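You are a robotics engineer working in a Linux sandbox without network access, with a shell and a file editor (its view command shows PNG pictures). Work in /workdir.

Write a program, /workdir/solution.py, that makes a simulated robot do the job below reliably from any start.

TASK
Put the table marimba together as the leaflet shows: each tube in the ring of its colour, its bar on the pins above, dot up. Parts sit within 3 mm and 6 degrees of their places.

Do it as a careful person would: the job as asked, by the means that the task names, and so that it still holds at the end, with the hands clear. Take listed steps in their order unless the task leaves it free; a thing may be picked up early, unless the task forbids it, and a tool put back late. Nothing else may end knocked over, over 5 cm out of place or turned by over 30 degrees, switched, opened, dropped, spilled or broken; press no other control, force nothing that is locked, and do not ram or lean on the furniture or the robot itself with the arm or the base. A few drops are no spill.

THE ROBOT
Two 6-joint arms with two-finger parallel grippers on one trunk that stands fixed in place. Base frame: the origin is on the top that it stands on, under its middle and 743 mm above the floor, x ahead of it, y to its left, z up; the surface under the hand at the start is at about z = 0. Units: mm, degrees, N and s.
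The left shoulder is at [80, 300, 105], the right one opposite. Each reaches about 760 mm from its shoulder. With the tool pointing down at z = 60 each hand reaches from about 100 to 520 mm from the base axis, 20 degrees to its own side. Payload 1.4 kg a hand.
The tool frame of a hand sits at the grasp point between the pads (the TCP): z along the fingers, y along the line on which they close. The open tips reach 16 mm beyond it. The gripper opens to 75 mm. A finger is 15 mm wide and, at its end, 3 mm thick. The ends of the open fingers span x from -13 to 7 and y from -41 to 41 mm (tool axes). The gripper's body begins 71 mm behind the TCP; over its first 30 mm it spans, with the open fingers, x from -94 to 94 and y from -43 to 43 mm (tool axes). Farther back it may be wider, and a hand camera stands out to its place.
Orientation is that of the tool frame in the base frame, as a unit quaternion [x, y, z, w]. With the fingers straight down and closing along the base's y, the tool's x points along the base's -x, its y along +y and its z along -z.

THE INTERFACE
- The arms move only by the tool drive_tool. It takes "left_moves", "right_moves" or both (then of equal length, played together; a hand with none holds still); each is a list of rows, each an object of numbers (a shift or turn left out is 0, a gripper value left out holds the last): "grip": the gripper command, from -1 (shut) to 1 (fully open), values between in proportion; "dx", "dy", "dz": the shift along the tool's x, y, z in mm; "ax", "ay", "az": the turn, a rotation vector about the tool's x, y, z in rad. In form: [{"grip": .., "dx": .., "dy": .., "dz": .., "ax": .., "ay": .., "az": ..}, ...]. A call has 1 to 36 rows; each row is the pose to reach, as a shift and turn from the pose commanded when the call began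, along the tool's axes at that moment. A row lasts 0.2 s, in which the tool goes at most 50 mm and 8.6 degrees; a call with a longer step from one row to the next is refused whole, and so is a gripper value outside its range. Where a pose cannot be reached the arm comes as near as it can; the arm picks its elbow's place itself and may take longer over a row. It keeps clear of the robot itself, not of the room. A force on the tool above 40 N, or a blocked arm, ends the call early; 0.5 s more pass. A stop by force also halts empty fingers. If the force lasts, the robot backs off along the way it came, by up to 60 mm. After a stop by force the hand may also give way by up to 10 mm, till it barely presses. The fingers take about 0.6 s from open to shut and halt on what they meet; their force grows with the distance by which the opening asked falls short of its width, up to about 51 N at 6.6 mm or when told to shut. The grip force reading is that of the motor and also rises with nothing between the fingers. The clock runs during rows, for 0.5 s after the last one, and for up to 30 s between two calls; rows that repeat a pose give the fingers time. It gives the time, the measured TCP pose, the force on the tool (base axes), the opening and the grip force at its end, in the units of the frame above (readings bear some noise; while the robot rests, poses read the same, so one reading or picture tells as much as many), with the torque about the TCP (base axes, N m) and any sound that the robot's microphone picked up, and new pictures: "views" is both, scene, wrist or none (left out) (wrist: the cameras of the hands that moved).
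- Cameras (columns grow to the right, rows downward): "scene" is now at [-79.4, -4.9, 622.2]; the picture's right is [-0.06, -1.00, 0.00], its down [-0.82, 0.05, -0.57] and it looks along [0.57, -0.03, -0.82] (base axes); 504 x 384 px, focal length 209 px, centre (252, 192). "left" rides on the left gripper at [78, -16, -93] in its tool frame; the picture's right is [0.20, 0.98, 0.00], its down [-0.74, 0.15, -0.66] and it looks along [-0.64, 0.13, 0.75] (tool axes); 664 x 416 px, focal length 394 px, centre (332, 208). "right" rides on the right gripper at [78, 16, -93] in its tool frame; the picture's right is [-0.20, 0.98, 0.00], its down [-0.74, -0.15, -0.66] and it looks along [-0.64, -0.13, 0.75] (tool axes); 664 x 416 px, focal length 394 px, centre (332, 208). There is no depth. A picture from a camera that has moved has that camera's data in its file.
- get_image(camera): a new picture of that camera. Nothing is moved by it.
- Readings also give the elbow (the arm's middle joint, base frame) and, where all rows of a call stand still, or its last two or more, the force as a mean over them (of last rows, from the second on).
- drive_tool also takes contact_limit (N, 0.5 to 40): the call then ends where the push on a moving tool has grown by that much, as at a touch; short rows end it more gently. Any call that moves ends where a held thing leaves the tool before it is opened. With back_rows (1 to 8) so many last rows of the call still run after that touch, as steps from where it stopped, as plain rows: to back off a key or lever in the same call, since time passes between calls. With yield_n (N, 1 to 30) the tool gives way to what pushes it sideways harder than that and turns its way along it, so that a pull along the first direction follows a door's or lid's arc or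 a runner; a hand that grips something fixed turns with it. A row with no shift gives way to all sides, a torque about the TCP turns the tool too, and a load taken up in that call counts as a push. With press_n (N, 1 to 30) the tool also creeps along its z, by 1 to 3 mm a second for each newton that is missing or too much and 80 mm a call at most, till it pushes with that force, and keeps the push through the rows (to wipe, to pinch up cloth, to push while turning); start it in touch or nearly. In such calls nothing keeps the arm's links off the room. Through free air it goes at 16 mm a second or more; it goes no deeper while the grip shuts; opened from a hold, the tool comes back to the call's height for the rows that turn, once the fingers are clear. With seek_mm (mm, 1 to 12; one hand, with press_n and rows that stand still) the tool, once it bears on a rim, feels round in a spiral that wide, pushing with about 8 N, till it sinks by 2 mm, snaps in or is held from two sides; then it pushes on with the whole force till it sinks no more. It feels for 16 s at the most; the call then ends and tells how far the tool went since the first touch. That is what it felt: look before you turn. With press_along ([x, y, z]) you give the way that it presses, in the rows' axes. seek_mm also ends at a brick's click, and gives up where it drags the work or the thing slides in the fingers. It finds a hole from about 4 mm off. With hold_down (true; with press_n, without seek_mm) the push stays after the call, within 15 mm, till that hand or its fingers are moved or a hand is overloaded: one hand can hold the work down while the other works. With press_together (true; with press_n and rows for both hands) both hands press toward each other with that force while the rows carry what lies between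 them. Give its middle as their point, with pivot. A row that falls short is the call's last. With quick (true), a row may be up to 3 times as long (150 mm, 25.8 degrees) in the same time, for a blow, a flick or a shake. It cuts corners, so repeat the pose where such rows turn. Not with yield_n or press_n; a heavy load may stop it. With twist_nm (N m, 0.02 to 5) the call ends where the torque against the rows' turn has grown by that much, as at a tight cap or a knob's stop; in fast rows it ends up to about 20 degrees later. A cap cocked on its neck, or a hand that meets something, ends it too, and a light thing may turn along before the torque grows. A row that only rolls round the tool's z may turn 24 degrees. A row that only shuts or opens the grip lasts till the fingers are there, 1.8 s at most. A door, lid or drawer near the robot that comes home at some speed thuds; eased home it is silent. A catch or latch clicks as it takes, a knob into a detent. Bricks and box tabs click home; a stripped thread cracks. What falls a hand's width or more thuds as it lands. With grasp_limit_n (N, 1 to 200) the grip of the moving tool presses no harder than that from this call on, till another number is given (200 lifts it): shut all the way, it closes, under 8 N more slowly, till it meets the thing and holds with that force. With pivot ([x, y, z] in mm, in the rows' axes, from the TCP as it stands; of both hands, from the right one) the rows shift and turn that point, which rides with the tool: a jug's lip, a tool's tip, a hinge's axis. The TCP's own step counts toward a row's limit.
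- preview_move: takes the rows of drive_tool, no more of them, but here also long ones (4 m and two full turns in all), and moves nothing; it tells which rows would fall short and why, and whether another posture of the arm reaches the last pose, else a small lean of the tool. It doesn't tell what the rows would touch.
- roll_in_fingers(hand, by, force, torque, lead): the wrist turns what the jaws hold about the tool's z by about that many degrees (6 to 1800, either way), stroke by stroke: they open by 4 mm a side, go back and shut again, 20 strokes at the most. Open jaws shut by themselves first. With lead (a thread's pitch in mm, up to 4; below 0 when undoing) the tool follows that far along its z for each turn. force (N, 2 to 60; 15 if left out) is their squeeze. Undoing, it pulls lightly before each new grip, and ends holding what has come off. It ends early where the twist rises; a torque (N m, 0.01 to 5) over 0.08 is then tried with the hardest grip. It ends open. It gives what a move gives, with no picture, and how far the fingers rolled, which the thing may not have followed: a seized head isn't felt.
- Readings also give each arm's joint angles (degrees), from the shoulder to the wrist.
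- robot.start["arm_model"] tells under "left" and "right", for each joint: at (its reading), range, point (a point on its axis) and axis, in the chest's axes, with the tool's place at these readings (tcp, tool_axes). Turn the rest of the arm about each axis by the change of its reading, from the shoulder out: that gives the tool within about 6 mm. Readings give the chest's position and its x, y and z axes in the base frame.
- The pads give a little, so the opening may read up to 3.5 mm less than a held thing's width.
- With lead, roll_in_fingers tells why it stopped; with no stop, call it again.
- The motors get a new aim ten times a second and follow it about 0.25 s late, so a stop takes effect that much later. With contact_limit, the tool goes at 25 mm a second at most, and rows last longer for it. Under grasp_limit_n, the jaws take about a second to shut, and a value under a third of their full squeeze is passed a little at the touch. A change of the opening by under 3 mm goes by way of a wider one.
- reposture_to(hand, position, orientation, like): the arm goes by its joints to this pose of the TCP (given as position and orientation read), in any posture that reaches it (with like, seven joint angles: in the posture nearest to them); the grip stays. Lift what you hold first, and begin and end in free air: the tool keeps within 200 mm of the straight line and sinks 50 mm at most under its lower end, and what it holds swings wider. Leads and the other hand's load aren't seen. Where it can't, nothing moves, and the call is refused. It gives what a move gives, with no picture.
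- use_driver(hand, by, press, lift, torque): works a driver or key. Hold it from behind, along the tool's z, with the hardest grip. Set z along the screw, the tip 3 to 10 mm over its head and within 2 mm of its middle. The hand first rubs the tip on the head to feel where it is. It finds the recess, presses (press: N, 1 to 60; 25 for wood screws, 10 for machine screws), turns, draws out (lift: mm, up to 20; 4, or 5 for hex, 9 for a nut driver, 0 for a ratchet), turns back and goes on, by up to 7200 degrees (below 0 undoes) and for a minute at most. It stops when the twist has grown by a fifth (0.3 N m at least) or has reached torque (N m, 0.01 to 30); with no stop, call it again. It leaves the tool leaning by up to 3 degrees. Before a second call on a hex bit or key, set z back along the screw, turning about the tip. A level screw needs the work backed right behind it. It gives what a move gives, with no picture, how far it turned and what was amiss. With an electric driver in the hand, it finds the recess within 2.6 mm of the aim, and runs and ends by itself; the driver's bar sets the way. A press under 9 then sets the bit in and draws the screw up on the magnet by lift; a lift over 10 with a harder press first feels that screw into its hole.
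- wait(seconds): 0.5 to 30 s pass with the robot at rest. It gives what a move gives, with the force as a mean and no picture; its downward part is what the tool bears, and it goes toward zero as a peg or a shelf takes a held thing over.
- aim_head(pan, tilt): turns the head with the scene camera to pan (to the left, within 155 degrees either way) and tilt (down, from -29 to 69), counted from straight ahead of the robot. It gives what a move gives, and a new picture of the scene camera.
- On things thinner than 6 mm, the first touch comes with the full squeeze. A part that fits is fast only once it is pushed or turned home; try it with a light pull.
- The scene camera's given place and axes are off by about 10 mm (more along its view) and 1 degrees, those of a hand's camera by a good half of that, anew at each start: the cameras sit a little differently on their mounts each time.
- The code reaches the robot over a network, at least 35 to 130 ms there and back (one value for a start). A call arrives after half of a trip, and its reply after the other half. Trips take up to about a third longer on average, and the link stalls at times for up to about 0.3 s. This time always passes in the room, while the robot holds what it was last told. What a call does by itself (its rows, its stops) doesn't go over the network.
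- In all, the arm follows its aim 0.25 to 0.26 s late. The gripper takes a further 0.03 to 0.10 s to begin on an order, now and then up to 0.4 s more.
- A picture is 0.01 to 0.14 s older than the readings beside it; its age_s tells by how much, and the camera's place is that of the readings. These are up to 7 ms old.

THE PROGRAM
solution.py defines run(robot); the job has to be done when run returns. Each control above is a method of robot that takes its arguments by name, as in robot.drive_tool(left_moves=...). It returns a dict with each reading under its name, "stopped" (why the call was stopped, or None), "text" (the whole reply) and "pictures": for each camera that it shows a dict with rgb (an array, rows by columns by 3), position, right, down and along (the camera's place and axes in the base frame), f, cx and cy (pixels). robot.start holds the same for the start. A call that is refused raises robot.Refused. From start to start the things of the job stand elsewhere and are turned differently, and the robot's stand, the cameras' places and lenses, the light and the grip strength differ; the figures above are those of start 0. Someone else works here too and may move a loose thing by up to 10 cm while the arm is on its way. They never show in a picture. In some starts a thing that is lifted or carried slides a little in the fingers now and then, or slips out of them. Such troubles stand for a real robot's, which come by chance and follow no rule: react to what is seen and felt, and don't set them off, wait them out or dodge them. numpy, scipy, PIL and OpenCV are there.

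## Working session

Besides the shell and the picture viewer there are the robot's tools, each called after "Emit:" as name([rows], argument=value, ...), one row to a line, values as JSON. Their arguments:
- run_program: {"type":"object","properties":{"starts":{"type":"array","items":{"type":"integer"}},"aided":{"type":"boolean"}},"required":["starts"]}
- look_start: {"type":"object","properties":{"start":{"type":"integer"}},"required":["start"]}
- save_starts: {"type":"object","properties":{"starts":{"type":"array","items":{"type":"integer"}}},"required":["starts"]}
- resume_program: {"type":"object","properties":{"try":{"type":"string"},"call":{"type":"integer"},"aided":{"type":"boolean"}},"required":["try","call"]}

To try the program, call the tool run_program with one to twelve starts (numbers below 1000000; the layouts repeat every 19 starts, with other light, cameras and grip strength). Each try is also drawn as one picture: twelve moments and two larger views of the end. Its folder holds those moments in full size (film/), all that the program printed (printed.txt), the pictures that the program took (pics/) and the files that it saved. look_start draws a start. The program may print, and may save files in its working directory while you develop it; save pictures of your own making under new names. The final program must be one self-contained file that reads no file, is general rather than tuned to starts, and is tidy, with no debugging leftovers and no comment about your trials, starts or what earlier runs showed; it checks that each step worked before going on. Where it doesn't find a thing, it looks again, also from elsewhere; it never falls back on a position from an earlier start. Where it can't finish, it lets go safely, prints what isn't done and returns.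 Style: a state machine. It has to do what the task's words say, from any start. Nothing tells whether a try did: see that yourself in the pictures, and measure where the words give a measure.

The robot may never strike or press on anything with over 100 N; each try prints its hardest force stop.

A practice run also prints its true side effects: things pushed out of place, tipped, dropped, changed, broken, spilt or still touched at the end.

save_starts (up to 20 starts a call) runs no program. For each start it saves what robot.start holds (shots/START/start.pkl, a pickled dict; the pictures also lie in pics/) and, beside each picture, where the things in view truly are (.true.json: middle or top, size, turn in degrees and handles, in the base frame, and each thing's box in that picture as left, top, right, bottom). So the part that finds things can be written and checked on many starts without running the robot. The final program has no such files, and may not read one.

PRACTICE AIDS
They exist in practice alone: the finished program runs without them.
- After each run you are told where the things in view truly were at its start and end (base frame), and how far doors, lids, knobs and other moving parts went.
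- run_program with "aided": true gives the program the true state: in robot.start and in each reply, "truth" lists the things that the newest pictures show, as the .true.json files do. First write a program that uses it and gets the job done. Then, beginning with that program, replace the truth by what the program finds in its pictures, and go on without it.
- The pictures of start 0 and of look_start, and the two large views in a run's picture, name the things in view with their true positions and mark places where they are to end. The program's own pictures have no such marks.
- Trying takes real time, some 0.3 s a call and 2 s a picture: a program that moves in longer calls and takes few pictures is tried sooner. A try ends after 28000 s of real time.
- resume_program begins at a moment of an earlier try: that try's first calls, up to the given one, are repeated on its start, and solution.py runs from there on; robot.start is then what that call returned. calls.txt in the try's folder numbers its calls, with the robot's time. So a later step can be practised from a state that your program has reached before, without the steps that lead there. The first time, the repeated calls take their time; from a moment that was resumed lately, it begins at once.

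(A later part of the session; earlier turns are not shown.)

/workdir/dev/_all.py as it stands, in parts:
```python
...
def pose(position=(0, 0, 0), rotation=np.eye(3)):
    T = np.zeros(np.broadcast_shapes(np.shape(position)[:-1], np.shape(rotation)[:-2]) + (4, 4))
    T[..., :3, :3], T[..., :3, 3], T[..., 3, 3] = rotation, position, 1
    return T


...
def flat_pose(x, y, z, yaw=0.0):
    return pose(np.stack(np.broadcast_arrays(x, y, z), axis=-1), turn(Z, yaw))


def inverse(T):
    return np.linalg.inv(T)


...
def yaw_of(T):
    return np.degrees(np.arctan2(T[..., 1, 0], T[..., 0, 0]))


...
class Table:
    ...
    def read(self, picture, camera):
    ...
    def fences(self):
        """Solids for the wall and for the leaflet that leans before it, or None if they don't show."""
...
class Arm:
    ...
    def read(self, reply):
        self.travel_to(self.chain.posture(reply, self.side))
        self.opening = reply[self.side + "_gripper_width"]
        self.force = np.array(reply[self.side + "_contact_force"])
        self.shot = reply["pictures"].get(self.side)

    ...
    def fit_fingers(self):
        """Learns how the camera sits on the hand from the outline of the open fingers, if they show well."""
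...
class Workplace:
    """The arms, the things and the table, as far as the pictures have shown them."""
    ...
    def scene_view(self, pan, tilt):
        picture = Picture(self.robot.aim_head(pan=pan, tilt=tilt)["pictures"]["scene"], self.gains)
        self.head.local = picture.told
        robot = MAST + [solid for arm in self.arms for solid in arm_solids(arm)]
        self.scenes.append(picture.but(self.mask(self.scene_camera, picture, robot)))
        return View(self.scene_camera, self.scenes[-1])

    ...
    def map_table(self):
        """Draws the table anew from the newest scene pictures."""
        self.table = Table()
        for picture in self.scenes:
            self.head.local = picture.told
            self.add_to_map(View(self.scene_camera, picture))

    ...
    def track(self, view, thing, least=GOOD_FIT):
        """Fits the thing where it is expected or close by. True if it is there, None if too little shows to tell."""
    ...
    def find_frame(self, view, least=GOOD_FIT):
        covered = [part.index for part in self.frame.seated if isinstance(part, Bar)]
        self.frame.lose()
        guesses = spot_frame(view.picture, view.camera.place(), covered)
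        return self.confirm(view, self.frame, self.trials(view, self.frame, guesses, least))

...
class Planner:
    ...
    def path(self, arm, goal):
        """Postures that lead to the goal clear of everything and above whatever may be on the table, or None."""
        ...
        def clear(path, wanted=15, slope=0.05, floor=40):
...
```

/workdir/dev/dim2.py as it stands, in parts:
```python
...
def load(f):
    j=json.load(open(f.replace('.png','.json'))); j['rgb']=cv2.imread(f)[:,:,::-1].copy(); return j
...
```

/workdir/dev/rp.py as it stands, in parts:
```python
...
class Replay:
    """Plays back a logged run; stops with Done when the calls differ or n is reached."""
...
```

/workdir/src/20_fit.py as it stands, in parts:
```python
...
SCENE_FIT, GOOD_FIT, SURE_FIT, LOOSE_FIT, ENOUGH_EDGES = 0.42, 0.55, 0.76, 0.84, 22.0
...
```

```bash
cd /workdir; cat src/60_workplace.py; cat dev/rp.py dev/snap.py dev/log.py dev/c5.py
```

```text
# ---------------------------------------------------------------- keeping track of everything

View = namedtuple("View", "camera picture")
Trial = namedtuple("Trial", "merit fit prior")


class Workplace:
    """The arms, the things and the table, as far as the pictures have shown them."""

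    def __init__(self, robot):
        self.robot, self.belief = robot, Belief()
        self.arms = [Arm(robot, side, self.belief) for side in ("left", "right")]
        self.head = Body(self.belief)
        self.scene_camera = Body(self.belief, self.head, covariance=spread((8, 8, 14), 1.1))
        self.gains = white_balance(robot.start["pictures"]["scene"], FAR_TABLE_TINT)
        self.frame = Frame(self.belief)
        self.parts = [kind(self.belief, i) for kind in (Tube, Bar) for i in range(5)]
        self.things = [self.frame] + self.parts
        self.table, self.fences, self.scenes = Table(), [], []
        self.footholds = [(0, 0, 0)] + [arm.chain.foot for arm in self.arms]

    def other(self, arm):
        return self.arms[arm is self.arms[0]]

    def loose(self):
        """The parts that are not yet in the frame, in the leaflet's order."""
        return [part for part in self.parts if part not in self.frame.seated]

    def solids(self, *but):
        return [solid for thing in self.things if thing not in but for solid in thing.obstacles()]

    def obstacles(self, arm, *but):
        """All that the arm has to keep clear of, with the other arm taken as parked."""
        other = self.other(arm)
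        return MAST + HEAD + self.fences + arm_solids(other, other.PARKED) + self.solids(arm.load, *but)

    def hand_view(self, arm):
        picture = arm.picture()
        return View(arm.camera, picture.but(self.mask(arm.camera, picture, MAST + arm_solids(self.other(arm)))))

    def scene_view(self, pan, tilt):
        picture = Picture(self.robot.aim_head(pan=pan, tilt=tilt)["pictures"]["scene"], self.gains)
        self.head.local = picture.told
        robot = MAST + [solid for arm in self.arms for solid in arm_solids(arm)]
        self.scenes.append(picture.but(self.mask(self.scene_camera, picture, robot)))
        return View(self.scene_camera, self.scenes[-1])

    @staticmethod
    def mask(camera, picture, solids, border=0):
        return picture.covered(inverse(camera.place()), [corners(solid) for solid in solids], border)

    def map_table(self):
        """Draws the table anew from the newest scene pictures."""
        self.table = Table()
        for picture in self.scenes:
            self.head.local = picture.told
            self.add_to_map(View(self.scene_camera, picture))

    def add_to_map(self, view):
        """Enters what a view shows of the table, leaving out what is known to stand on it."""
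        self.table.read(view.picture.but(self.mask(*view, self.solids(), 4)), view.camera.place())

    def prospects(self, points):
        """For points over the table and over the frame, how likely a lost part is to be there."""
        table, grid = self.table, self.table.GRID
        top = np.where(table.top(np.array(self.footholds)), 1, 0.1 * ~table.seen)
        reach = np.min([np.linalg.norm(grid - arm.chain.foot, axis=-1) for arm in self.arms], axis=0)
        fixed = MAST + self.fences + [solid for arm in self.arms for solid in arm_foot(arm)]
        free = (clearance(grid + 12 * Z, fixed + self.solids()) > 18) * np.clip((780 - reach) / 200, 0, 1)
        likely = np.where(table.seen, np.where(table.bare, 0.004, np.where(table.wooden, 1.0, 0.1)), 0.1)
        haunts = sum(np.exp(-0.5 * (np.linalg.norm((points - part.last_seen[:3, 3])[:, :2], axis=1) / 130) ** 2)
                     for part in self.parts if not part.found and part.last_seen is not None)
        on_table = table.at(cv2.blur(likely * top * free, (3, 3)), points)
        return np.where(points[:, 2] > SHELF_Z, 8 * haunts, on_table * (1 + 20 * haunts))

    def shape(self, thing):
        """The thing's edges that nothing else hides, as a function of the eye."""
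        others = moved(inverse(thing.place()), self.solids(thing))

        def visible(eye):
            model = thing.edges(eye)
            return chosen(model, ~hidden(eye, model.points + 2 * unit(eye - model.points), others, 0.5))
        return visible

    def track(self, view, thing, least=GOOD_FIT):
        """Fits the thing where it is expected or close by. True if it is there, None if too little shows to tell."""
        camera, picture = view
        T, _, covariance = self.belief.expect(camera, thing)
        shape = self.shape(thing)
        uv, _, weight, _ = picture.trace(shape(inverse(T)[:3, 3]), T)
        shown = picture.open_at(uv) & (weight > 0)
        if weight[shown].sum() < ENOUGH_EDGES:
            return None
        telling = shown.sum() > 0.3 * len(thing.edges(inverse(T)[:3, 3]).points)
        fit = picture.find(shape, T, covariance)
        change = to_twist(fit.pose @ inverse(T))
        strained = change @ np.linalg.solve(covariance, change) > 25
        if telling and (strained or fit.quality < 0.88):
            loose = picture.find(shape, T, covariance + carried(T, thing.slack()))
            if loose.quality > least + 0.1 and loose.support > (0.95 if strained else 1.12) * fit.support:
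                far = np.linalg.norm(loose.pose[:3, 3] - T[:3, 3]) > 25
                if far and thing.shows_its_colour(picture, loose.pose) is False:
                    return False
                thing.doubt(thing.slack())
                fit, strained = loose, False
        if strained or fit.quality < least or fit.support < ENOUGH_EDGES / 2:
            return False if telling else None
        if thing.parent is None and not thing.upright() and thing.shows_its_colour(picture, fit.pose) is False:
            return False
        self.belief.learn(camera, thing, fit)
        return True

    def track_load(self, view, part):
        """Fits a held part, which may have slid or swung between the pads."""
        held = part.local
        part.doubt(spread(0.15, 0.15))
        if self.track(view, part):
            return True
        for swing, slide in itertools.product((0, 12, -12, 24, -24, 40, -40, 60, -60), (0, -13, -26, -38, 13)):
            part.put(part.parent, pose(8 * Z) @ turned(Y, swing) @ pose((slide - 8) * Z) @ held, part.slack())
            if self.track(view, part, SURE_FIT):
                return True
        part.put(part.parent, held, part.slack() / 4)
        return False

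    def trials(self, view, thing, guesses, least=SURE_FIT, parent=None, doubt=None):
        """Fits a lost thing from each guess, and keeps the fits that show its edges and its colours.

        Unless a doubt is given, the thing rests on the table as guessed.
        """
        before, kept = (thing.parent, thing.local), []
        for guess in guesses:
            prior = parent, guess, resting(guess, 25, 6) if doubt is None else doubt
            thing.put(*prior)
            T, _, covariance = self.belief.expect(view.camera, thing)
            fit = view.picture.refine(self.shape(thing), T, T, covariance, (9, 7, 5, 3, 2, 2))
            if fit.quality > least and fit.support > ENOUGH_EDGES and thing.shows_its_colour(view.picture, fit.pose):
                kept.append(Trial(fit.quality ** 3 * fit.support * (1.15 if doubt is None else 1), fit, prior))
        thing.parent, thing.local = before
        return kept

    def confirm(self, view, thing, trials):
        """Takes the best of the trials for the thing's pose."""
        if trials:
            best = max(trials, key=lambda trial: trial.merit)
            thing.put(*best.prior)
            self.belief.learn(view.camera, thing, best.fit)
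            thing.found = True
            self.footholds.append(thing.place()[:3, 3])
        return thing.found

    def find_frame(self, view, least=GOOD_FIT):
        covered = [part.index for part in self.frame.seated if isinstance(part, Bar)]
        self.frame.lose()
        guesses = spot_frame(view.picture, view.camera.place(), covered)
        return self.confirm(view, self.frame, self.trials(view, self.frame, guesses, least))

    def find_parts(self, view):
        """Looks for the lost parts. One that was seen before may also be in its seat, or have fallen anywhere."""
        camera, table = view.camera.place(), view.picture.but(self.mask(*view, self.solids()))
        for spot, kind in ((spot_tubes, Tube), (spot_bars, Bar)):
            lost = [part for part in self.parts if isinstance(part, kind) and not part.found]
            spotted = list(spot(table, camera)) if lost else []
            for part in lost:
                guesses = [guess for index, guess in spotted if index == part.index]
                if part.last_seen is None:
                    self.confirm(view, part, self.trials(view, part, guesses))
                elif not self.confirm(view, part, self.trials(view, part, [part.seat], SURE_FIT, self.frame, spread(4, 4))):
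                    guesses += [guess for guess in part.fallen(view.picture, table, camera)
                                if guess[2, 3] < 90 or clearance(guess[:3, 3], self.frame.obstacles()) < 55]
                    askew = self.trials(view, part, guesses, LOOSE_FIT, doubt=spread(10, 12))
                    rests = [T for trial in askew for T in part.rests_like(camera @ trial.fit.pose, camera[:3, 3])]
                    self.confirm(view, part, askew + self.trials(view, part, rests, LOOSE_FIT))

    def scan(self, view):
        """Checks all that the picture shows, and looks in it for what is missing."""
        if self.track(view, self.frame) is False:
            self.find_parts(view)
            if self.track(view, self.frame) is False and not self.find_frame(view):
                raise Trouble("the frame is not where it was")
        for part in self.loose():
            free = part.found and part.parent in (None, self.frame)
            if free and self.well_seen(view, part) and self.track(view, part) is False:
                part.lose()
        self.find_parts(view)

    def well_seen(self, view, part):
        eye, points = view.camera.place()[:3, 3], part.place()[None, :3, 3]
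        return (sharpness(view.camera.place(), view.picture, points)[0] > 0.3
                and not hidden(eye, points, self.solids(part), 10)[0])
from lib import *
from PIL import Image
class Done(BaseException): pass
class Replay:
    """Plays back a logged run; stops with Done when the calls differ or n is reached."""
    class Refused(Exception): pass
    def __init__(s,run,upto=10**9):
        s.dir=glob.glob(f'/workdir/runs/{run}*')[0]; s.start,s.log=pickle.load(open(s.dir+'/log.pkl','rb')); s.n=0; s.upto=upto
        s.truth={t['name']:t for t in s.start.get('truth',[])}
        s.files=sorted(glob.glob(s.dir+'/pics/*.png')); s.files=[f for f in s.files if not os.path.basename(f).startswith('000')]; s.k=0
    def __getattr__(s,name):
        def call(**kw):
            if s.n>=min(s.upto,len(s.log)): raise Done('end')
            n,k,r=s.log[s.n]
            if n!=name: raise Done(f'differs at {s.n}: {n} vs {name}')
            s.n+=1
            if isinstance(r,str): raise s.Refused(r)
            r=dict(r); r['pictures']={c:{**p,'rgb':s.rgb(s.n,c)} for c,p in r['pictures'].items()}
            s.truth.update({t['name']:t for t in r.get('truth',[])}); s.last=r
            return r
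        return call
    def rgb(s,n,c):
        i=sum(len(r['pictures']) for _,_,r in s.log[:n-1] if not isinstance(r,str))
        return np.array(Image.open(sorted(s.files,key=lambda f:int(os.path.basename(f).split('_')[0]))[i]).convert('RGB'))
def replay(run,upto,hook=None):
    """The job as it stood when it was about to make call upto+1."""
    R=Replay(run,upto); job=Job(R)
    if hook: hook(job,R)
    try: job.run()
    except Done as e: print('replay:',e,R.n)
    return job,R
def overlay(w,view,things,s=2):
    im=None
    for th in things:
        T=w.belief.expect(view.camera,th)[0]; im=draw(view.picture,w.shape(th)(inverse(T)[:3,3]),T,im,s)
    return im
"""snap.py RUN N: pickles the job as it stood before call N+1 (replayed with the run's own code) as plain poses"""
from rp import *
import rp
def full_replay(run,n):
    R=Replay(run,n); g={'__name__':'sol'}; exec(open(R.dir+'/solution.py').read(),g); J=[]
    init=g['Job'].__init__
    def i2(s,r): init(s,r); J.append(s)
    g['Job'].__init__=i2; g['_print']=lambda *a:None; g['_pk']=type('P',(),dict(dump=staticmethod(lambda *a:None))); here=os.getcwd(); os.chdir('/tmp')
    try: g['run'](R)
    except Done as e: print('replay:',e,R.n)
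    os.chdir(here); return J[0],R,g
if __name__=='__main__':
  job,R,g=full_replay(sys.argv[1],int(sys.argv[2])); w=job.work
  pickle.dump(dict(start=R.start,known={t.name:t.place() for t in w.things if t.found},seated=[p.name for p in w.frame.seated],fences=[tuple(s) for s in w.fences],
  table={k:getattr(w.table,k) for k in('seen','bare','pale','wooden')},footholds=w.footholds,arms=[(a.q,a.errors,a.parent.local,a.camera.local) for a in w.arms],truth=R.truth),open(f'/tmp/snap_{sys.argv[1]}.pkl','wb'))


import pickle as _pk, time as _tm, traceback as _tb
class _Rec:
    def __init__(s, robot):
        s.r=robot; s.start=robot.start; s.Refused=robot.Refused; s.log=[]; s.truth={t['name']:t for t in robot.start.get('truth',[])}; s.t=0; s.fresh=set()
    def __getattr__(s,name):
        def call(**kw):
            try: r=getattr(s.r,name)(**kw)
            except s.r.Refused as e:
                s.log.append((name,kw,str(e))); raise
            s.log.append((name,kw,{**r,'pictures':{c:{k:v for k,v in p.items() if k!='rgb'} for c,p in r['pictures'].items()}}))
            if r['pictures']:
                s.truth.update({t['name']:t for t in r.get('truth',[])}); s.fresh={t['name'] for t in r.get('truth',[])}
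            s.t=r.get('time',s.t); s.last=r
            return r
        return call
def _tname(th): return 'marimba frame' if isinstance(th,Frame) else COLOURS[th.index]+('-collared tube' if isinstance(th,Tube) else '-dotted bar')
_LINES=[]
_print=print
def _say(*a): _LINES.append(' '.join(map(str,a)))
def _instrument(job,rec):
    def where(): return f'[{len(rec.log)} {rec.t:.0f}s]'
    def wrapstate(name):
        f=getattr(Job,name)
        def g():
            t=_tm.process_time(); _say(where(),name, *(describe() if name in('fetch',) else ()))
            try: return f(job)
            finally:
                if _tm.process_time()-t>15: _say(f'      cpu {_tm.process_time()-t:.0f}')
        g.__name__=name; setattr(job,name,g)
    def describe():
        e=job.errand; return (e.part.name,e.arm.side,f'cost {e.cost:.1f} pitch {angle_between(e.grasp[:3,2],-Z):.0f}', 'seat' if e.spot is None else f'spot {e.spot[:2,3].round()}')
    for n in 'wake survey calibrate search choose drag_frame fetch set_down seat verify inspect recover turn_over'.split():
        if hasattr(Job,n): wrapstate(n)
    w=job.work; tr=w.track; cf=w.confirm
    def err(th):
        t=rec.truth.get(_tname(th))
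        if not t: return ''
        c=apply(th.place(),(0,0,81 if th is w.frame else -(TUBE_LENGTHS[th.index] if isinstance(th,Tube) else 15)/2)); d=c-t['centre']
        y='' if isinstance(th,Tube) else f" yaw {wrap(yaw_of(th.place())-t['yaw']-(0 if th is w.frame else 90),180):.1f}"
        return f"err {d.round(1)}{y}"
    learn=w.belief.learn; st={}
    def l2(cam,th,fit): st['fit']=fit; return learn(cam,th,fit)
    w.belief.learn=l2
    def track(view,th,*a,**k):
        st.clear(); r=tr(view,th,*a,**k); f=st.get('fit')
        if r is not None or th is w.frame: _say('    ',where(),'track',th.name,r,f'q {f.quality:.2f} s {f.support:.0f}' if f else '',err(th))
        return r
    def confirm(view,th,*a,**k):
        st.clear(); r=cf(view,th,*a,**k); f=st.get('fit')
        if r: _say('    ',where(),'FOUND',th.name,f'q {f.quality:.2f} s {f.support:.0f}' if f else '',err(th))
        return r
    tl=w.track_load
    def track_load(view,part):
        b=part.local; r=tl(view,part); d=np.linalg.norm(apply(part.local,(0,0,-7))-apply(b,(0,0,-7))); a=angle_between(part.local[:3,2],b[:3,2])
        if d>3 or a>3 or not r: _say('!!',where(),f'SLID {part.name} {d:.1f} mm {a:.1f} deg',r); _print(f'slid {part.name} {d:.0f}mm {a:.0f}deg',r)
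        return r
    w.track=track; w.confirm=confirm; w.track_load=track_load
    g=globals()
    def p(*a):
        _say('!!',where(),*a)
        if 'is in place' not in a[0]: _print(where(),' '.join(a).replace('; the commanded pose is now the measured one','').replace('the held thing left the tool','DROP')[:130])
    g['print']=p
def run(robot):
    rec=_Rec(robot); job=Job(rec); _instrument(job,rec)
    try: job.run()
    except Exception:
        _say(_tb.format_exc()); _print(_tb.format_exc()[-900:])
    finally:
        open('trace.txt','w').write('\n'.join(_LINES)+'\n'); _pk.dump((robot.start,rec.log),open('log.pkl','wb'))
from lib import *
S=sorted(int(d) for d in os.listdir('/workdir/shots'))[int(sys.argv[1])::2]
def truth(i,cam):
    d=json.load(open(f'/workdir/shots/{i}/pics/000_{cam}.true.json')); d=d if isinstance(d,list) else d.get('things',d.get('truth')); return {t['name']:t for t in d}
LEAF={}
for i in range(59):
    for c in ('scene','left'):
        t=truth(i,c)
        if 'leaflet' in t: LEAF[i%19]=t['leaflet']
nf=nfound=0; LE=[]
for i in S:
    st=start(i); R=type('R',(),dict(start=st,aim_head=staticmethod(lambda **k:st))); w=Workplace(R); notes=[]
    for a in w.arms:
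        a.fit_fingers()
        if not a.sighted: notes.append(a.side+' UNSIGHTED')
    view=w.scene_view(0,0); tr=truth(i,'scene'); w.find_frame(view,SCENE_FIT)
    if not w.frame.found: notes.append('no frame'+('' if 'marimba frame' in tr else ' (unseen)'))
    elif 'marimba frame' in tr:
        e=np.linalg.norm(w.frame.place()[:2,3]-tr['marimba frame']['centre'][:2])
        if e>40: notes.append(f'frame err {e:.0f}')
    w.map_table(); f=w.table.fences(); L=LEAF.get(i%19)
    if f is None: notes.append('no fences' + (' wall ok' if w.table.border(np.arange(-90, 91, 3.0), np.arange(300, 1050, 10.), 1400)[1]>=300 else ''))
    elif L:
        P=f[1].pose@pose((-61,0,-145)); d=inverse(flat_pose(*L['centre'][:2],0,L['yaw']+90))@P; LE.append([d[0,3],d[1,3],yaw_of(d),f[1].half[1]-210-abs(d[1,3])])
        if abs(d[0,3]+45)>45 or LE[-1][3]<-15: notes.append(f'leaf {np.round(LE[-1])}')
    for a in w.arms:
        for p in w.parts: p.found=False
        w.find_parts(w.hand_view(a)); tr={**truth(i,'scene'),**truth(i,a.side)}
        for p in w.parts:
            n=COLOURS[p.index]+('-collared tube' if isinstance(p,Tube) else '-dotted bar')
            if p.found:
                nfound+=1
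                if n not in tr or np.linalg.norm(p.place()[:2,3]-tr[n]['centre'][:2])>50: notes.append('WRONG '+p.name)
    if notes: print(i,f'({i%19})',*notes,end=' | ',flush=True)
print('\nfound',nfound,np.percentile(LE,[0,5,50,95,100],axis=0).T)
```

```bash
cd /workdir; cat src/10_geometry.py; sed -n 1,110p src/20_fit.py
```

```text
"""Puts the table marimba together: five tubes into their rings, then five bars onto their pins.

The arms' readings are off by degrees, so each step is steered by the hand's own camera: models of
the frame, the parts and the fingers are fitted to the edges in its pictures. Units: mm, degrees, N.
"""
import copy
import itertools
from collections import namedtuple

import cv2
import numpy as np
from scipy.linalg import block_diag
from scipy.spatial.transform import Rotation

X, Y, Z = np.eye(3)

# The leaflet's order, from the frame's red end to its blue end.
COLOURS = ("red", "orange", "yellow", "green", "blue")
TUBE_LENGTHS = (106.0, 94.0, 79.0, 70.0, 62.0)
BAR_LENGTHS = (190.0, 179.0, 168.0, 157.0, 146.0)

# The frame: origin on the table under its middle, x from the red end to the blue end.
PITCH, SHELF_Z, RAIL_Z, PIN_Z = 56.0, 126.0, 141.0, 162.0
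RING_OUT, RING_IN, PIN_RADIUS, RAIL_HALF = 22.35, 16.4, 2.0, 5.3
SHELF_HALF, END_IN, END_OUT, END_HALF, END_Z = 65.7, 148.5, 164.0, 85.0, 139.0
NODE = 0.276

# A tube: origin in the middle of its top, z up. A bar: origin in its dot, x along it, z up.
COLLAR_RADIUS, COLLAR_HEIGHT, COLLAR_RISE, TUBE_RADIUS, BORE_RADIUS = 18.0, 13.5, 12.2, 15.0, 11.7
FOOT_RADIUS = 12.5
BAR_HALF, BAR_THICK, DOT_RADIUS, HOLE_RADIUS = 18.0, 15.0, 12.0, 2.8
LEAFLET_WIDTH = 420.0


def unit(v):
    return v / np.maximum(np.linalg.norm(v, axis=-1, keepdims=True), 1e-9)


def skew(v):
    return np.cross(np.eye(3), v)


def turn(axis, degrees):
    """The rotation, or the rotations, about a unit axis."""
    a, K = np.radians(degrees)[..., None, None], skew(axis)
    return np.eye(3) + np.sin(a) * K + (1 - np.cos(a)) * (K @ K)


def pose(position=(0, 0, 0), rotation=np.eye(3)):
    T = np.zeros(np.broadcast_shapes(np.shape(position)[:-1], np.shape(rotation)[:-2]) + (4, 4))
    T[..., :3, :3], T[..., :3, 3], T[..., 3, 3] = rotation, position, 1
    return T


def turned(axis, degrees):
    return pose(rotation=turn(axis, degrees))


def flat_pose(x, y, z, yaw=0.0):
    return pose(np.stack(np.broadcast_arrays(x, y, z), axis=-1), turn(Z, yaw))


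def inverse(T):
    return np.linalg.inv(T)


def apply(T, points):
    points = np.asarray(points, float)
    shift = T[..., :3, 3] if points.ndim == 1 else T[..., None, :3, 3]
    return points @ np.swapaxes(T[..., :3, :3], -1, -2) + shift


def yaw_of(T):
    return np.degrees(np.arctan2(T[..., 1, 0], T[..., 0, 0]))


def angle_between(a, b):
    return np.degrees(np.arccos(np.clip((unit(a) * unit(b)).sum(axis=-1), -1, 1)))


def wrap(degrees, period=360.0):
    return (degrees + period / 2) % period - period / 2


def screw_matrix(spin):
    a, K = max(np.linalg.norm(spin), 1e-4), skew(spin)
    return np.eye(3) + (1 - np.cos(a)) / a ** 2 * K + (a - np.sin(a)) / a ** 3 * (K @ K)


def from_twist(twist):
    """The pose that a screw motion (shift in mm, turn in rad) leads to."""
    return pose(screw_matrix(twist[3:]) @ twist[:3], Rotation.from_rotvec(twist[3:]).as_matrix())


def to_twist(T):
    spin = Rotation.from_matrix(T[:3, :3]).as_rotvec()
    return np.r_[np.linalg.solve(screw_matrix(spin), T[:3, 3]), spin]


def adjoint(T):
    """Carries a twist from the axes of T to those in which T is given."""
    A = np.zeros((6, 6))
    A[:3, :3] = A[3:, 3:] = T[:3, :3]
    A[:3, 3:] = skew(T[:3, 3]) @ T[:3, :3]
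    return A


def spread(shift, degrees):
    """A twist's covariance from standard deviations (one for all axes, or three)."""
    return np.diag(np.r_[np.ones(3) * shift, np.ones(3) * np.radians(degrees)] ** 2)


def carried(T, covariance):
    A = adjoint(T)
    return A @ covariance @ A.T


def densified(points, step):
    """A polyline with no step longer than the given one in any coordinate."""
    result = [np.array(points[:1], float)]
        n = max(1, int(np.ceil(np.abs(b - a).max() / step)))
        result.append(a + (b - a) * (np.arange(1, n + 1) / n)[:, None])
    return np.vstack(result)


# A box with its half sizes, or an upright cylinder within that box.
Solid = namedtuple("Solid", "pose half round", defaults=[False])


def box(low, high):
    low, high = np.array(low, float), np.array(high, float)
    return Solid(pose((low + high) / 2), (high - low) / 2)


def cylinder(x, y, low, high, radius):
    return Solid(pose((x, y, (low + high) / 2)), np.array([radius, radius, (high - low) / 2]), True)


def corners(solid):
    return apply(solid.pose, np.array(list(itertools.product((-1, 1), repeat=3))) * solid.half)


def moved(T, solids):
    return [solid._replace(pose=T @ solid.pose) for solid in solids]


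def hidden(eye, points, solids, grown=-0.6):
    """Which of the points lie behind one of the solids."""
    result = np.zeros(len(points), bool)
    for solid in solids:
        T = inverse(solid.pose)
        start, half = apply(T, eye), np.maximum(solid.half + grown, 0.1)
        ray = apply(T, points) - start
        ray[np.abs(ray) < 1e-9] = 1e-9
        t0, t1 = (-half - start) / ray, (half - start) / ray
        near, far = np.minimum(t0, t1).max(axis=1), np.maximum(t0, t1).min(axis=1)
        if solid.round:
            speed = (ray[:, :2] ** 2).sum(axis=1)
            middle = -(ray[:, :2] @ start[:2]) / speed
            within = np.sqrt(np.maximum(middle ** 2 - (start[:2] @ start[:2] - half[0] ** 2) / speed, 0))
            near, far = np.maximum(near, middle - within), np.minimum(far, middle + within)
        result |= (near < far) & (near < 1) & (far > 0)
    return result


def clearance(points, solids, enough=60.0):
    """Each point's distance from the nearest solid, below zero inside, and no more than enough."""
    flat = points.reshape(-1, 3)
    result = np.full(len(flat), enough)
    for solid in solids if len(flat) else ():
        d = (flat - solid.pose[:3, 3]) @ solid.pose[:3, :3]
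        beyond = np.abs(d) - solid.half
        close = np.flatnonzero((beyond[:, 0] < enough) & (beyond[:, 1] < enough) & (beyond[:, 2] < enough))
        beyond = beyond[close]
        if solid.round:
            beyond = np.c_[np.hypot(d[close, 0], d[close, 1]) - solid.half[0], beyond[:, 2]]
        distance = np.linalg.norm(np.maximum(beyond, 0), axis=1) + np.minimum(beyond.max(axis=1), 0)
        result[close] = np.minimum(result[close], distance)
    return result.reshape(points.shape[:-1])


# ---------------------------------------------------------------- fitting edge models to pictures

# Edges hold, for each sample: its place, the edge's direction, the way out of the thing's surface,
# the colour step (Lab, inside less outside; zero where any step will do) and the length it stands for.
Edges = namedtuple("Edges", "points along outward step length")
Fit = namedtuple("Fit", "pose information quality support")
LAB_WEIGHTS = np.array([0.6, 1.0, 1.0], np.float32)
ANY = np.zeros(3)
SCENE_FIT, GOOD_FIT, SURE_FIT, LOOSE_FIT, ENOUGH_EDGES = 0.42, 0.55, 0.76, 0.84, 22.0


def edges(points, along, outward, step, length):
    n = len(points)
    columns = [np.broadcast_to(v, (n, 3)) for v in (points, along, outward, unit(step * LAB_WEIGHTS))]
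    return Edges(*columns, np.full(n, length))


def joined(parts):
    return Edges(*(np.concatenate(column) for column in zip(*parts)))


def chosen(model, keep):
    return Edges(*(column[keep] for column in model))


def placed(T, model):
    R = T[:3, :3].T
    return Edges(apply(T, model.points), model.along @ R, model.outward @ R, model.step, model.length)


def line(start, end, outward, step, spacing=4.0):
    start, end = np.array(start, float), np.array(end, float)
    length = np.linalg.norm(end - start)
    n = max(1, int(round(length / spacing)))
    points = start + (end - start) * ((np.arange(n) + 0.5) / n)[:, None]
    return edges(points, unit(end - start), outward, step, length / n)


def circle(centre, radius, step, n=36):
    a = np.arange(n) * 2 * np.pi / n
    out = np.stack([np.cos(a), np.sin(a), 0 * a], axis=1)
    return edges(np.array(centre) + radius * out, np.cross(Z, out), out, step, 2 * np.pi * radius / n)


def flanks(eye, x, y, low, high, radius, step, spacing):
    """The two outlines of an upright cylinder."""
    to_eye = np.array([eye[0] - x, eye[1] - y, 0.0])
    c = min(radius / max(np.linalg.norm(to_eye), 1e-6), 1.0)
    front = unit(to_eye)
    parts = []
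    for side in (1, -1):
        out = c * front + side * np.sqrt(1 - c * c) * np.cross(Z, front)
        foot = np.array([x, y, 0.0]) + radius * out
        parts.append(line(foot + low * Z, foot + high * Z, out, step, spacing))
    return joined(parts)


def to_lab(rgb):
    return cv2.cvtColor(np.asarray(rgb, np.float32) / 255, cv2.COLOR_RGB2Lab)


class Picture:
    """One picture with its lens. Poses handed to it are those of a thing in the camera's axes."""

    def __init__(self, shot, gains=np.ones(3)):
        self.rgb = np.clip((np.asarray(shot["rgb"]) + 8.0) * gains - 8, 0, 263 * gains.min() - 8).round().astype(np.uint8)
        self.size = np.array(self.rgb.shape[1::-1])
        self.f, self.centre = shot["f"], np.array([shot["cx"], shot["cy"]]) - 0.5
        axes = np.array([shot["right"], shot["down"], shot["along"]]).T
        self.told = pose(shot["position"], Rotation.from_matrix(axes).as_matrix())
        self.lab = cv2.GaussianBlur(to_lab(self.rgb) * LAB_WEIGHTS, (0, 0), 0.6)
        self.blind = np.zeros(self.rgb.shape[:2], np.uint8)
        self._slopes = {}

    def project(self, Q):
        return self.f * Q[..., :2] / np.maximum(Q[..., 2:], 1.0) + self.centre

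    def open_at(self, uv, border=3):
        inside = np.all((uv > border) & (uv < self.size - 1 - border), axis=-1)
        i = np.clip(uv, 0, self.size - 1).astype(int)
        return inside & (self.blind[i[..., 1], i[..., 0]] == 0)

    def covered(self, T, hulls, border=3):
        """The mask of convex solids, each given by its corners."""
        mask = np.zeros_like(self.blind)
        for hull in hulls:
            Q = apply(T, hull)
            ahead, behind = Q[Q[:, 2] > 10, None], Q[Q[:, 2] <= 10]
            cuts = ahead + (behind - ahead) * (ahead[..., 2:] - 10) / (ahead[..., 2:] - behind[:, 2:])
            if len(ahead):
                uv = self.project(np.vstack([ahead[:, 0], cuts.reshape(-1, 3)]))
                cv2.fillConvexPoly(mask, cv2.convexHull(np.round(uv).astype(np.int32)), 1)
        return cv2.dilate(mask, np.ones((2 * border + 1,) * 2, np.uint8))

    def but(self, blind=None, lab=None):
        """A copy that is blind in more places, or has other colours."""
        other = copy.copy(self)
        other.blind = self.blind if blind is None else self.blind | blind
        other.lab = self.lab if lab is None else lab.astype(np.float32)
        other._slopes = {}
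        return other

    def colours(self, uv):
        uv = np.asarray(uv, np.float32)
        return cv2.remap(self.lab, uv[..., 0], uv[..., 1], cv2.INTER_CUBIC, borderMode=cv2.BORDER_REPLICATE)

    def slopes(self, scale):
        """Colour gradients of bounded size, in a picture that is smaller by the scale."""
```

```bash
cd /workdir; cat dev/lib.py | head -40; ls runs | awk -F_ '{print $1}' | uniq -c | tail -25; ls runs | tail -3; grep -n "def white_balance" -B8 -A18 src/*.py; cat src/50_arm.py
```

```text
import glob,pickle,json,sys,time,os
_src=''.join(open(f).read() for f in sorted(glob.glob('/workdir/src/*.py')))
if os.environ.get('OLD'): _src=open(glob.glob(f"/workdir/runs/{os.environ['OLD']}*")[0]+'/solution.py').read().split('import pickle as _pk')[0]
exec(compile(_src,'/workdir/dev/_all.py','exec'),globals()); open('/workdir/dev/_all.py','w').write(_src)
np.set_printoptions(linewidth=200,suppress=True,precision=2)
def draw(pic,model,T,im=None,s=2,col=(255,255,255)):
    if im is None: im=cv2.resize(pic.rgb[:,:,::-1],None,fx=s,fy=s,interpolation=cv2.INTER_CUBIC)
    Q=apply(T,model.points); uv=pic.project(Q)
    for u in uv[pic.open_at(uv)&(Q[:,2]>20)]: cv2.circle(im,tuple((((u+.5)*s-.5)*16).astype(int).tolist()),12,col,-1,16,4)
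    return im
def sheet(ims,cols,name='a'):
    ims=list(ims); H=max(i.shape[0] for i in ims);W=max(i.shape[1] for i in ims)
    ims=[cv2.copyMakeBorder(i,0,H-i.shape[0],0,W-i.shape[1],0) for i in ims]
    while len(ims)%cols: ims.append(ims[0]*0)
    cv2.imwrite(f'/workdir/view/{name}.png',np.vstack([np.hstack(ims[j:j+cols]) for j in range(0,len(ims),cols)]))
def label(im,t): cv2.putText(im,str(t),(3,14),0,0.5,(0,255,255),1,16); return im
def start(i): return pickle.load(open(f'/workdir/shots/{i}/start.pkl','rb'))
      8 016
      1 017
      6 018
      1 019
      3 020
      1 021
      4 022
      2 023
      6 024
      1 025
      1 026
      6 027
      4 028
      6 029
      2 030
      1 031
      4 032
      1 033
      1 034
      1 035
      2 036
      4 037
      6 038
      6 039
     12 040
040_start68
040_start69
040_start70
src/35_detect.py-9-
src/35_detect.py-10-
src/35_detect.py-11-def tints(rgb):
src/35_detect.py-12-    """The tint and, as a third value, the log of the brightness."""
src/35_detect.py-13-    r, g, b = np.moveaxis(np.log(np.asarray(rgb, np.float32) + 8), -1, 0)
src/35_detect.py-14-    return np.stack([r - g, b - g, (r + g + b) / 3], axis=-1)
src/35_detect.py-15-
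src/35_detect.py-16-
src/35_detect.py:17:def white_balance(shot, table_tint):
src/35_detect.py-18-    """The gains for red, green and blue that give the table, the bluest large thing in a picture, its usual tint."""
src/35_detect.py-19-    colours = tints(cv2.blur(np.asarray(shot["rgb"]), (5, 5))).reshape(-1, 3)
src/35_detect.py-20-    blueness = colours[:, 1] - colours[:, 0]
src/35_detect.py-21-    red, blue = table_tint - np.median(colours[blueness >= np.percentile(blueness, 75), :2], axis=0)
src/35_detect.py-22-    return np.exp(np.array([red, 0, blue]) - (red + blue) / 3)
src/35_detect.py-23-
src/35_detect.py-24-
src/35_detect.py-25-def likeness(colours, tint, width):
src/35_detect.py-26-    return np.exp(-0.5 * ((colours[..., :2] - tint) ** 2).sum(axis=-1) / width ** 2)
src/35_detect.py-27-
src/35_detect.py-28-
src/35_detect.py-29-def woodiness(colours):
src/35_detect.py-30-    return np.clip((colours[..., 0] - colours[..., 1] - 0.25) / 0.35, 0, 1) * (colours[..., 0] > 0.15)
src/35_detect.py-31-
src/35_detect.py-32-
src/35_detect.py-33-def paints(colours):
src/35_detect.py-34-    """How much each colour is like each of the five paints in hue, which glare leaves as it is."""
src/35_detect.py-35-    hues = [np.degrees(np.arctan2(c[..., 1], c[..., 0])) for c in (colours[..., None, :], PAINT_TINTS)]


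class Trouble(Exception):
    """A step that did not work out."""


def miss(T, goal, points):
    return np.linalg.norm((apply(T, points) - apply(goal, points)) * (1, 1, 0.5), axis=-1).max()


class Arm:
    """Drives one arm by joint postures and keeps what is known about its errors."""

    MOUNT_AXES = np.array([[0.2026, -0.7384, -0.6432], [0.9792, 0.1529, 0.1329], [0.0, -0.6568, 0.7540]])
    MOUNT_SPREAD = spread((3.6, 3.6, 6.3), 0.3)
    PARKED = np.array([-25.0, -30.0, 95.0, 75.0, 90.0, 0.0])
    OFFSETS, SAG, PLAY = np.array([1.0, 1.0, 1.0, 2.5, 2.5, 3.5]), np.array([0, 0.4, 0.5, 0.5, 0.3, 0]), 0.13

    def __init__(self, robot, side, belief):
        self.robot, self.side, self.belief = robot, side, belief
        self.chain = Chain(robot.start, side)
        self.parent = Body(belief, covariance=carried(pose(self.chain.foot), spread((7, 7, 2), (0.5, 0.5, 0.01))))
        self.errors = np.zeros((3, 6))
        belief.enrol(self, np.diag(np.r_[self.OFFSETS, self.SAG, np.full(6, self.PLAY)] ** 2))
        s = self.chain.sign
        axes = Rotation.from_matrix(self.MOUNT_AXES * np.outer((1, s, 1), (s, 1, 1))).as_matrix()
        self.camera = Body(belief, self, pose((77.5, -16 * s, -93), axes), self.MOUNT_SPREAD)
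        self.gains = white_balance(robot.start["pictures"][side], NEAR_TABLE_TINT)
        self.q = self.chain.posture(robot.start, side)
        self.aim, self.load, self.ways, self.sighted = self.q.copy(), None, [], False
        self.read(robot.start)

    def levers(self, q):
        """The arm of the hand's weight about each joint, in units of 400 mm."""
        links = self.chain.links(q)
        centre = apply(links[6], (-20, 0, -100))
        return np.stack([(np.cross(Z, centre - T[..., :3, 3]) * (T[..., :3, :3] @ axis)).sum(axis=-1) / 400
                         for T, axis in zip(links, self.chain.axes)], axis=-1)

    def true_angles(self, q):
        return q + self.errors[0] + self.errors[1] * self.levers(q) + self.errors[2]

    def tool(self, q):
        """Where the tool truly is when the joints read q."""
        return self.parent.local @ self.chain.tool(self.true_angles(q))

    def solve(self, T):
        """The joint readings at which the tool truly is at T."""
        angles = self.chain.solve(inverse(self.parent.local) @ T)
        return 2 * angles - self.true_angles(angles - self.errors[0]) - self.errors[0]

    def place(self):
        return self.tool(self.q)

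    def sensitivity(self):
        J = adjoint(self.parent.local) @ self.chain.jacobian(self.true_angles(self.q))
        return np.hstack([J, J * self.levers(self.q), J])

    def correct(self, change):
        self.errors += change.reshape(3, 6)

    def travel_to(self, q):
        """The gears' play is forgotten as the joints move on."""
        keep = np.exp(-np.linalg.norm(q - self.q) / 30 - 0.02)
        self.errors[2] *= keep
        self.belief.fade(slice(self.slot.stop - 6, self.slot.stop), keep, (1 - keep ** 2) * self.PLAY ** 2 * np.eye(6))
        self.q = q

    def read(self, reply):
        self.travel_to(self.chain.posture(reply, self.side))
        self.opening = reply[self.side + "_gripper_width"]
        self.force = np.array(reply[self.side + "_contact_force"])
        self.shot = reply["pictures"].get(self.side)

    def friction(self, q):
        """Degrees by which each joint stops short of its aim."""
        return np.array([0.23, 0.1, 0.25, 0.35, 0.33, 0.38]) + np.abs(self.levers(q)) * [0, 0.5, 0.25, 0.3, 0, 0]

    def paced(self, postures, pace):
        """Rows' postures along a path, easing in and out."""
        path = densified(postures, 2.0)
        tools = self.chain.tool(path)
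        steps = inverse(tools[:-1]) @ tools[1:]
        effort = np.max([np.linalg.norm(steps[:, :3, 3], axis=1) / 33,
                         np.degrees(Rotation.from_matrix(steps[:, :3, :3]).magnitude()) / 5.6,
                         np.abs(np.diff(path, axis=0)).max(axis=1) / 6], axis=0) / pace
        done = np.r_[0, np.cumsum(effort + 1e-9)]
        n = int(np.ceil(done[-1])) + 2
        speeds = np.minimum(np.minimum(np.arange(1, n + 1), np.arange(n, 0, -1)) / 2.5, 1)
        speeds = np.r_[speeds[:n // 2], np.ones(int(np.ceil(max(done[-1] - speeds.sum(), 0)))), speeds[n // 2:]]
        marks = np.cumsum(speeds) / speeds.sum() * done[-1]
        return np.stack([np.interp(marks, done, path[:, j]) for j in range(6)], axis=1)

    def drive(self, postures, opening=None, look=False, pace=1.0, touching=False):
        """Moves through the postures as far as they exist, leading each joint by its friction."""
        postures = list(itertools.takewhile(lambda q: np.isfinite(q).all(), postures)) or [self.q]
        lead = np.clip(self.aim - self.q, -self.friction(self.q), self.friction(self.q))
        start = self.aim - lead
        goals = self.paced([start, *postures], pace)
        aims = []
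        for goal, step, friction in zip(goals, np.diff(np.vstack([start, goals]), axis=0), self.friction(goals)):
            lead = np.clip(lead + step * friction / 0.12, -friction, friction)
            aims.append(goal + lead)
        aims.append(aims[-1])
        for k in range(0, len(aims), 36):
            self.send(aims[k:k + 36], opening, look and k + 36 >= len(aims))
        if not touching:
            self.aim = self.aim + (0.9 if np.abs(self.q - start).max() > 8 else 0.6) * (self.q - goals[-1])

    def send(self, aims, opening=None, look=False, **options):
        """One call of the robot, whose rows count from the pose last commanded."""
        rows = []
        for step in inverse(self.chain.tool(self.aim)) @ self.chain.tool(np.array(aims)):
            values = np.r_[step[:3, 3], Rotation.from_matrix(step[:3, :3]).as_rotvec()]
            rows.append(dict(zip(("dx", "dy", "dz", "ax", "ay", "az"), values.tolist())))
            if opening is not None:
                rows[-1]["grip"] = float(np.clip(opening / 37.5 - 1, -1, 1))
        reply = self.robot.drive_tool(**{self.side + "_moves": rows}, views="wrist" if look else "none", **options)
        self.read(reply)
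        self.aim = self.q.copy() if reply["stopped"] else np.array(aims[-1])
        if reply["stopped"]:
            raise Trouble(f"the {self.side} arm was stopped: {reply['stopped']}")

    def retrace(self):
        """Goes back along the last of its ways."""
        way = densified(self.ways.pop(), 2.5)
        self.drive(way[np.abs(way - self.q).max(axis=1).argmin()::-1])

    def line_to(self, T, **options):
        """Moves the tool straight to a pose."""
        start = self.place()
        twist = to_twist(inverse(start) @ T)
        postures = self.solve(np.array([start @ from_twist(twist * t) for t in (0.25, 0.5, 0.75, 1.0)]))
        if self.chain.margin(postures[-1]) < -1.5 or np.isnan(postures).any():
            raise Trouble("a pose is out of reach")
        self.drive(np.clip(postures, self.chain.low + 0.5, self.chain.high - 0.5), **options)

    def settle(self, T, points, tolerance, tries=4):
        """Moves to a pose, and again until the points (tool axes) are there; heights count half."""
        for _ in range(tries):
            self.line_to(T)
            if miss(self.place(), T, points) < tolerance:
                break

    def holds(self):
        return self.load is not None and 6 < self.opening < self.load.width + 8

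    def parked(self):
        return np.allclose(self.q, self.PARKED, atol=3)

    def set_opening(self, opening, squeeze=200):
        self.send([self.aim] * 5, opening, grasp_limit_n=squeeze)

    def picture(self):
        """What the hand's camera shows now, blind where the fingers are."""
        if self.shot is None:
            self.shot = self.robot.get_image(camera=self.side)["pictures"][self.side]
        picture = Picture(self.shot, self.gains)
        return picture.but(picture.covered(inverse(self.camera.local), hand_hulls(self.opening)))

    def outlook(self):
        """A picture that is blind wherever the hand and its load are in the way."""
        picture = Picture(self.robot.start["pictures"][self.side])
        held = moved(self.load.local, self.load.solids) if self.load else []
        hulls = hand_hulls(self.opening if self.load else 75) + [corners(solid) for solid in held]
        return picture.but(picture.covered(inverse(self.camera.local), hulls, 14))

    def fit_fingers(self):
        """Learns how the camera sits on the hand from the outline of the open fingers, if they show well."""
        T, _, covariance = self.belief.expect(self.camera, self)
        model, picture = finger_edges(self.opening), self.picture()
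        picture.blind[:] = 0
        unlike = np.linalg.norm(picture.lab - FINGER_GREY * LAB_WEIGHTS, axis=2)
        fits = []
        for contrast in (2 * np.clip(unlike, 6, 18), 3.5 * np.clip(unlike, 3, 10), picture.lab[..., 0]):
            first = picture.but(lab=contrast[..., None] * X).search(model, T, 2 * covariance, 300)
            fits.append(picture.refine(lambda eye: model._replace(step=0 * model.step), first, T, covariance))
        fit = max(fits, key=lambda fit: fit.quality)
        self.sighted = fit.quality > 0.8
        if self.sighted:
            self.belief.learn(self.camera, self, fit)
```

```bash
cd /workdir/dev; cat > c6.py <<'EOF'
from rp import *
LEAF={}
def truth(i,cam):
    d=json.load(open(f'/workdir/shots/{i}/pics/000_{cam}.true.json')); d=d if isinstance(d,list) else d.get('things',d.get('truth')); return {t['name']:t for t in d}
for i in range(190):
    for c in ('scene','left','right'):
        try: t=truth(i,c)
        except Exception: continue
        if 'leaflet' in t: LEAF[i%19]=t['leaflet']
runs=[d for d in sorted(os.listdir('/workdir/runs')) if os.path.exists(f'/workdir/runs/{d}/log.pkl') and int(d[:3])>=int(sys.argv[1])]
done=set()
for d in runs[::-1]:
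    i=int(d.split('start')[1].split('_')[0])
    if i in done: continue
    done.add(i)
    R=Replay(d); idx=[k for k,(n,_,r) in enumerate(R.log) if n=='aim_head']
    if not idx: continue
    w=Workplace(R)
    for a in w.arms: a.fit_fingers()
    out=[]; first=idx[0]
    k=first
    while k<len(R.log) and R.log[k][0]=='aim_head':
        R.n=k
        for a in w.arms: a.read(R.log[k][2])
        view=w.scene_view(0,0)
        if not (w.frame.found and w.track(view,w.frame,SCENE_FIT)): w.find_frame(view,SCENE_FIT)
        w.map_table(); f=w.table.fences(); L=R.truth.get('leaflet') or LEAF.get(i%19)
        s='F' if w.frame.found else 'noframe'
        if f is None: s+=' nofence'
        elif L:
            P=f[1].pose@pose((-61,0,-145)); e=inverse(flat_pose(*L['centre'][:2],0,L['yaw']+90))@P
            s+=f" leaf {np.round([e[0,3],e[1,3],yaw_of(e),f[1].half[1]-210-abs(e[1,3])])} wall {yaw_of(f[0].pose):.0f} {-inverse(f[0].pose)[0,3]-245:.0f}"
        out.append(s); k+=1
    print(d,f'({i%19})',' | '.join(out),flush=True)
EOF
python c6.py 16
```

```text
040_start70 (13) F leaf [-89.  23.   1.   2.] wall 0 840 | F leaf [-96.  27.  -1.  -2.] wall 0 830 | F leaf [-96.  17.  -1.   8.] wall 0 820 | F leaf [-96.  22.  -1.  -2.] wall 0 820
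040_start69 (12) F leaf [-89.  28.  -3.  -8.] wall 0 820
040_start68 (11) F leaf [-76.  11.   1.   9.] wall 0 840
040_start67 (10) F
040_start66 (9) F leaf [-72.  -2.  -3.  18.] wall 0 780
040_start65 (8) F leaf [-83. -67.  -2.  78.] wall 0 830
040_start64 (7) F leaf [-92. -17.   0.   3.] wall 0 820
040_start63 (6) F leaf [-87.  20.   0.   5.] wall 0 830
040_start62 (5) F leaf [-99.  28.  -7.  -8.] wall 0 800
040_start61 (4) F leaf [-100.   32.   -0.  -12.] wall 0 810
040_start60 (3) F leaf [-92.  -6.  -1.  14.] wall 0 830
040_start59 (2) F leaf [-92.  -9.   0.  61.] wall 0 820
039_start55 (17) F
039_start33 (14) F leaf [-103.   10.   -0.   10.] wall 0 820
039_start29 (10) F
039_start26 (7) F leaf [-102.   23.    0.   -3.] wall 0 820
039_start24 (5) F leaf [-108.    1.   -3.   19.] wall 0 800
039_start21 (2) F leaf [-98.  -2.  -2.  63.] wall 0 810
037_start8 (8) F
037_start36 (17) F
037_start17 (17) F
037_start12 (12) F leaf [-99.  -4.   0.  16.] wall 3 830
036_start15 (15) F leaf [-113.   20.    3.   -5.] wall 0 820
036_start13 (13) F leaf [-96.  12.  -1.  18.] wall 0 830
033_start14 (14) noframe nofence
032_start7 (7) F leaf [-82.  18.   0.  -3.] wall 0 840
032_start2 (2) F leaf [-72.   1.   0.  69.] wall 0 840
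029_start18 (18) F leaf [-104.   15.   -1.    5.] wall 0 820
029_start16 (16) F leaf [-96. -31.  -2.   9.] wall 0 810
027_start6 (6) F leaf [-117.   -0.    0.   25.] wall 0 820
027_start11 (11) F leaf [-102.   19.   -1.    1.] wall 0 800
024_start5 (5) F leaf [-108.    1.   -3.   19.] wall 0 810
024_start4 (4) F leaf [-100.   37.   -0.  -12.] wall 0 810
024_start1 (1) F leaf [-90.  24.   2.  -4.] wall 0 840
022_start9 (9) F leaf [-98.  -1.   1.  19.] wall 0 770
022_start3 (3) F leaf [-96.   4.   1.  16.] wall 0 820
022_start10 (10) F
022_start0 (0) F leaf [-86.   5.  -2.  15.] wall 0 840Traceback (most recent call last):
  File "/workdir/dev/c6.py", line 16, in <module>
    R=Replay(d); idx=[k for k,(n,_,r) in enumerate(R.log) if n=='aim_head']
                              ^^^^^^^
ValueError: too many values to unpack (expected 3)
```

```bash
cd /workdir/dev; cat > c7.py <<'EOF'
from rp import *
runs=[d for d in sorted(os.listdir('/workdir/runs')) if os.path.exists(f'/workdir/runs/{d}/log.pkl') and int(d[:3])>=36]
for d in runs[::-1][int(sys.argv[1])::2]:
    i=int(d.split('start')[1].split('_')[0])
    R=Replay(d); idx=[k for k,(n,kw,r) in enumerate(R.log) if n=='aim_head' and kw['pan']==0 and kw['tilt']==55]
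    if not idx: continue
    w=Workplace(R); out=[]; f0=None
    for k in idx:
        R.n=k; w.scenes.clear()
        for a in w.arms: a.read(R.log[k][2])
        view=w.scene_view(0,0)
        w.map_table(); f=w.table.fences()
        if f is None: out.append('none'); continue
        f0=f0 or f
        e=inverse(f0[1].pose)@f[1].pose; ew=inverse(f0[0].pose)@f[0].pose
        if np.linalg.norm(e[:3,3])>30 or abs(ew[0,3])>25: out.append(f'{k}: {e[:2,3].round()} half {f[1].half[1]:.0f} wall {ew[0,3]:.0f}')
        else: out.append('.')
    print(d,f'({i%19})',*out,flush=True)
EOF
(python c7.py 0 > /tmp/o0 2>&1 &  python c7.py 1 > /tmp/o1 2>&1; wait); cat /tmp/o0 /tmp/o1
```

```text
040_start70 (13) .
040_start68 (11) . . . . . .
040_start66 (9) . . .
040_start64 (7) . . .
040_start62 (5) . . . . . . .
040_start60 (3) . . . .
039_start55 (17) . . . . . . . . . . . . . . . . . . . . . . . .
039_start29 (10) . . . . . . . . . . . . .
039_start24 (5) . . . . . . . . . .
038_start55 (17) . . .
038_start29 (10) . . .
038_start24 (5) . .
037_start8 (8) . . . . . . .
037_start17 (17) . . . .
036_start15 (15) . . . . . . . . . . . . . . . . . .
040_start69 (12) . . . .
040_start67 (10) . . . . . .
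040_start65 (8) . . . . . .
040_start63 (6) . . . . . . . .
040_start61 (4) . . . . .
040_start59 (2) . . .
039_start33 (14) . . . . . . .
039_start26 (7) . . . . . . . . . . . . .
039_start21 (2) . . . . . . . . . . . . . . . . 418: [  0. -35.] half 275 wall 0 . . .
038_start33 (14) . . .
038_start26 (7) . .
038_start21 (2) . . 24: [  0. -45.] half 285 wall 0
037_start36 (17) . . . . . .
037_start12 (12) . . .
036_start13 (13) . . . . . . . . . . . . . . . . . . .
```

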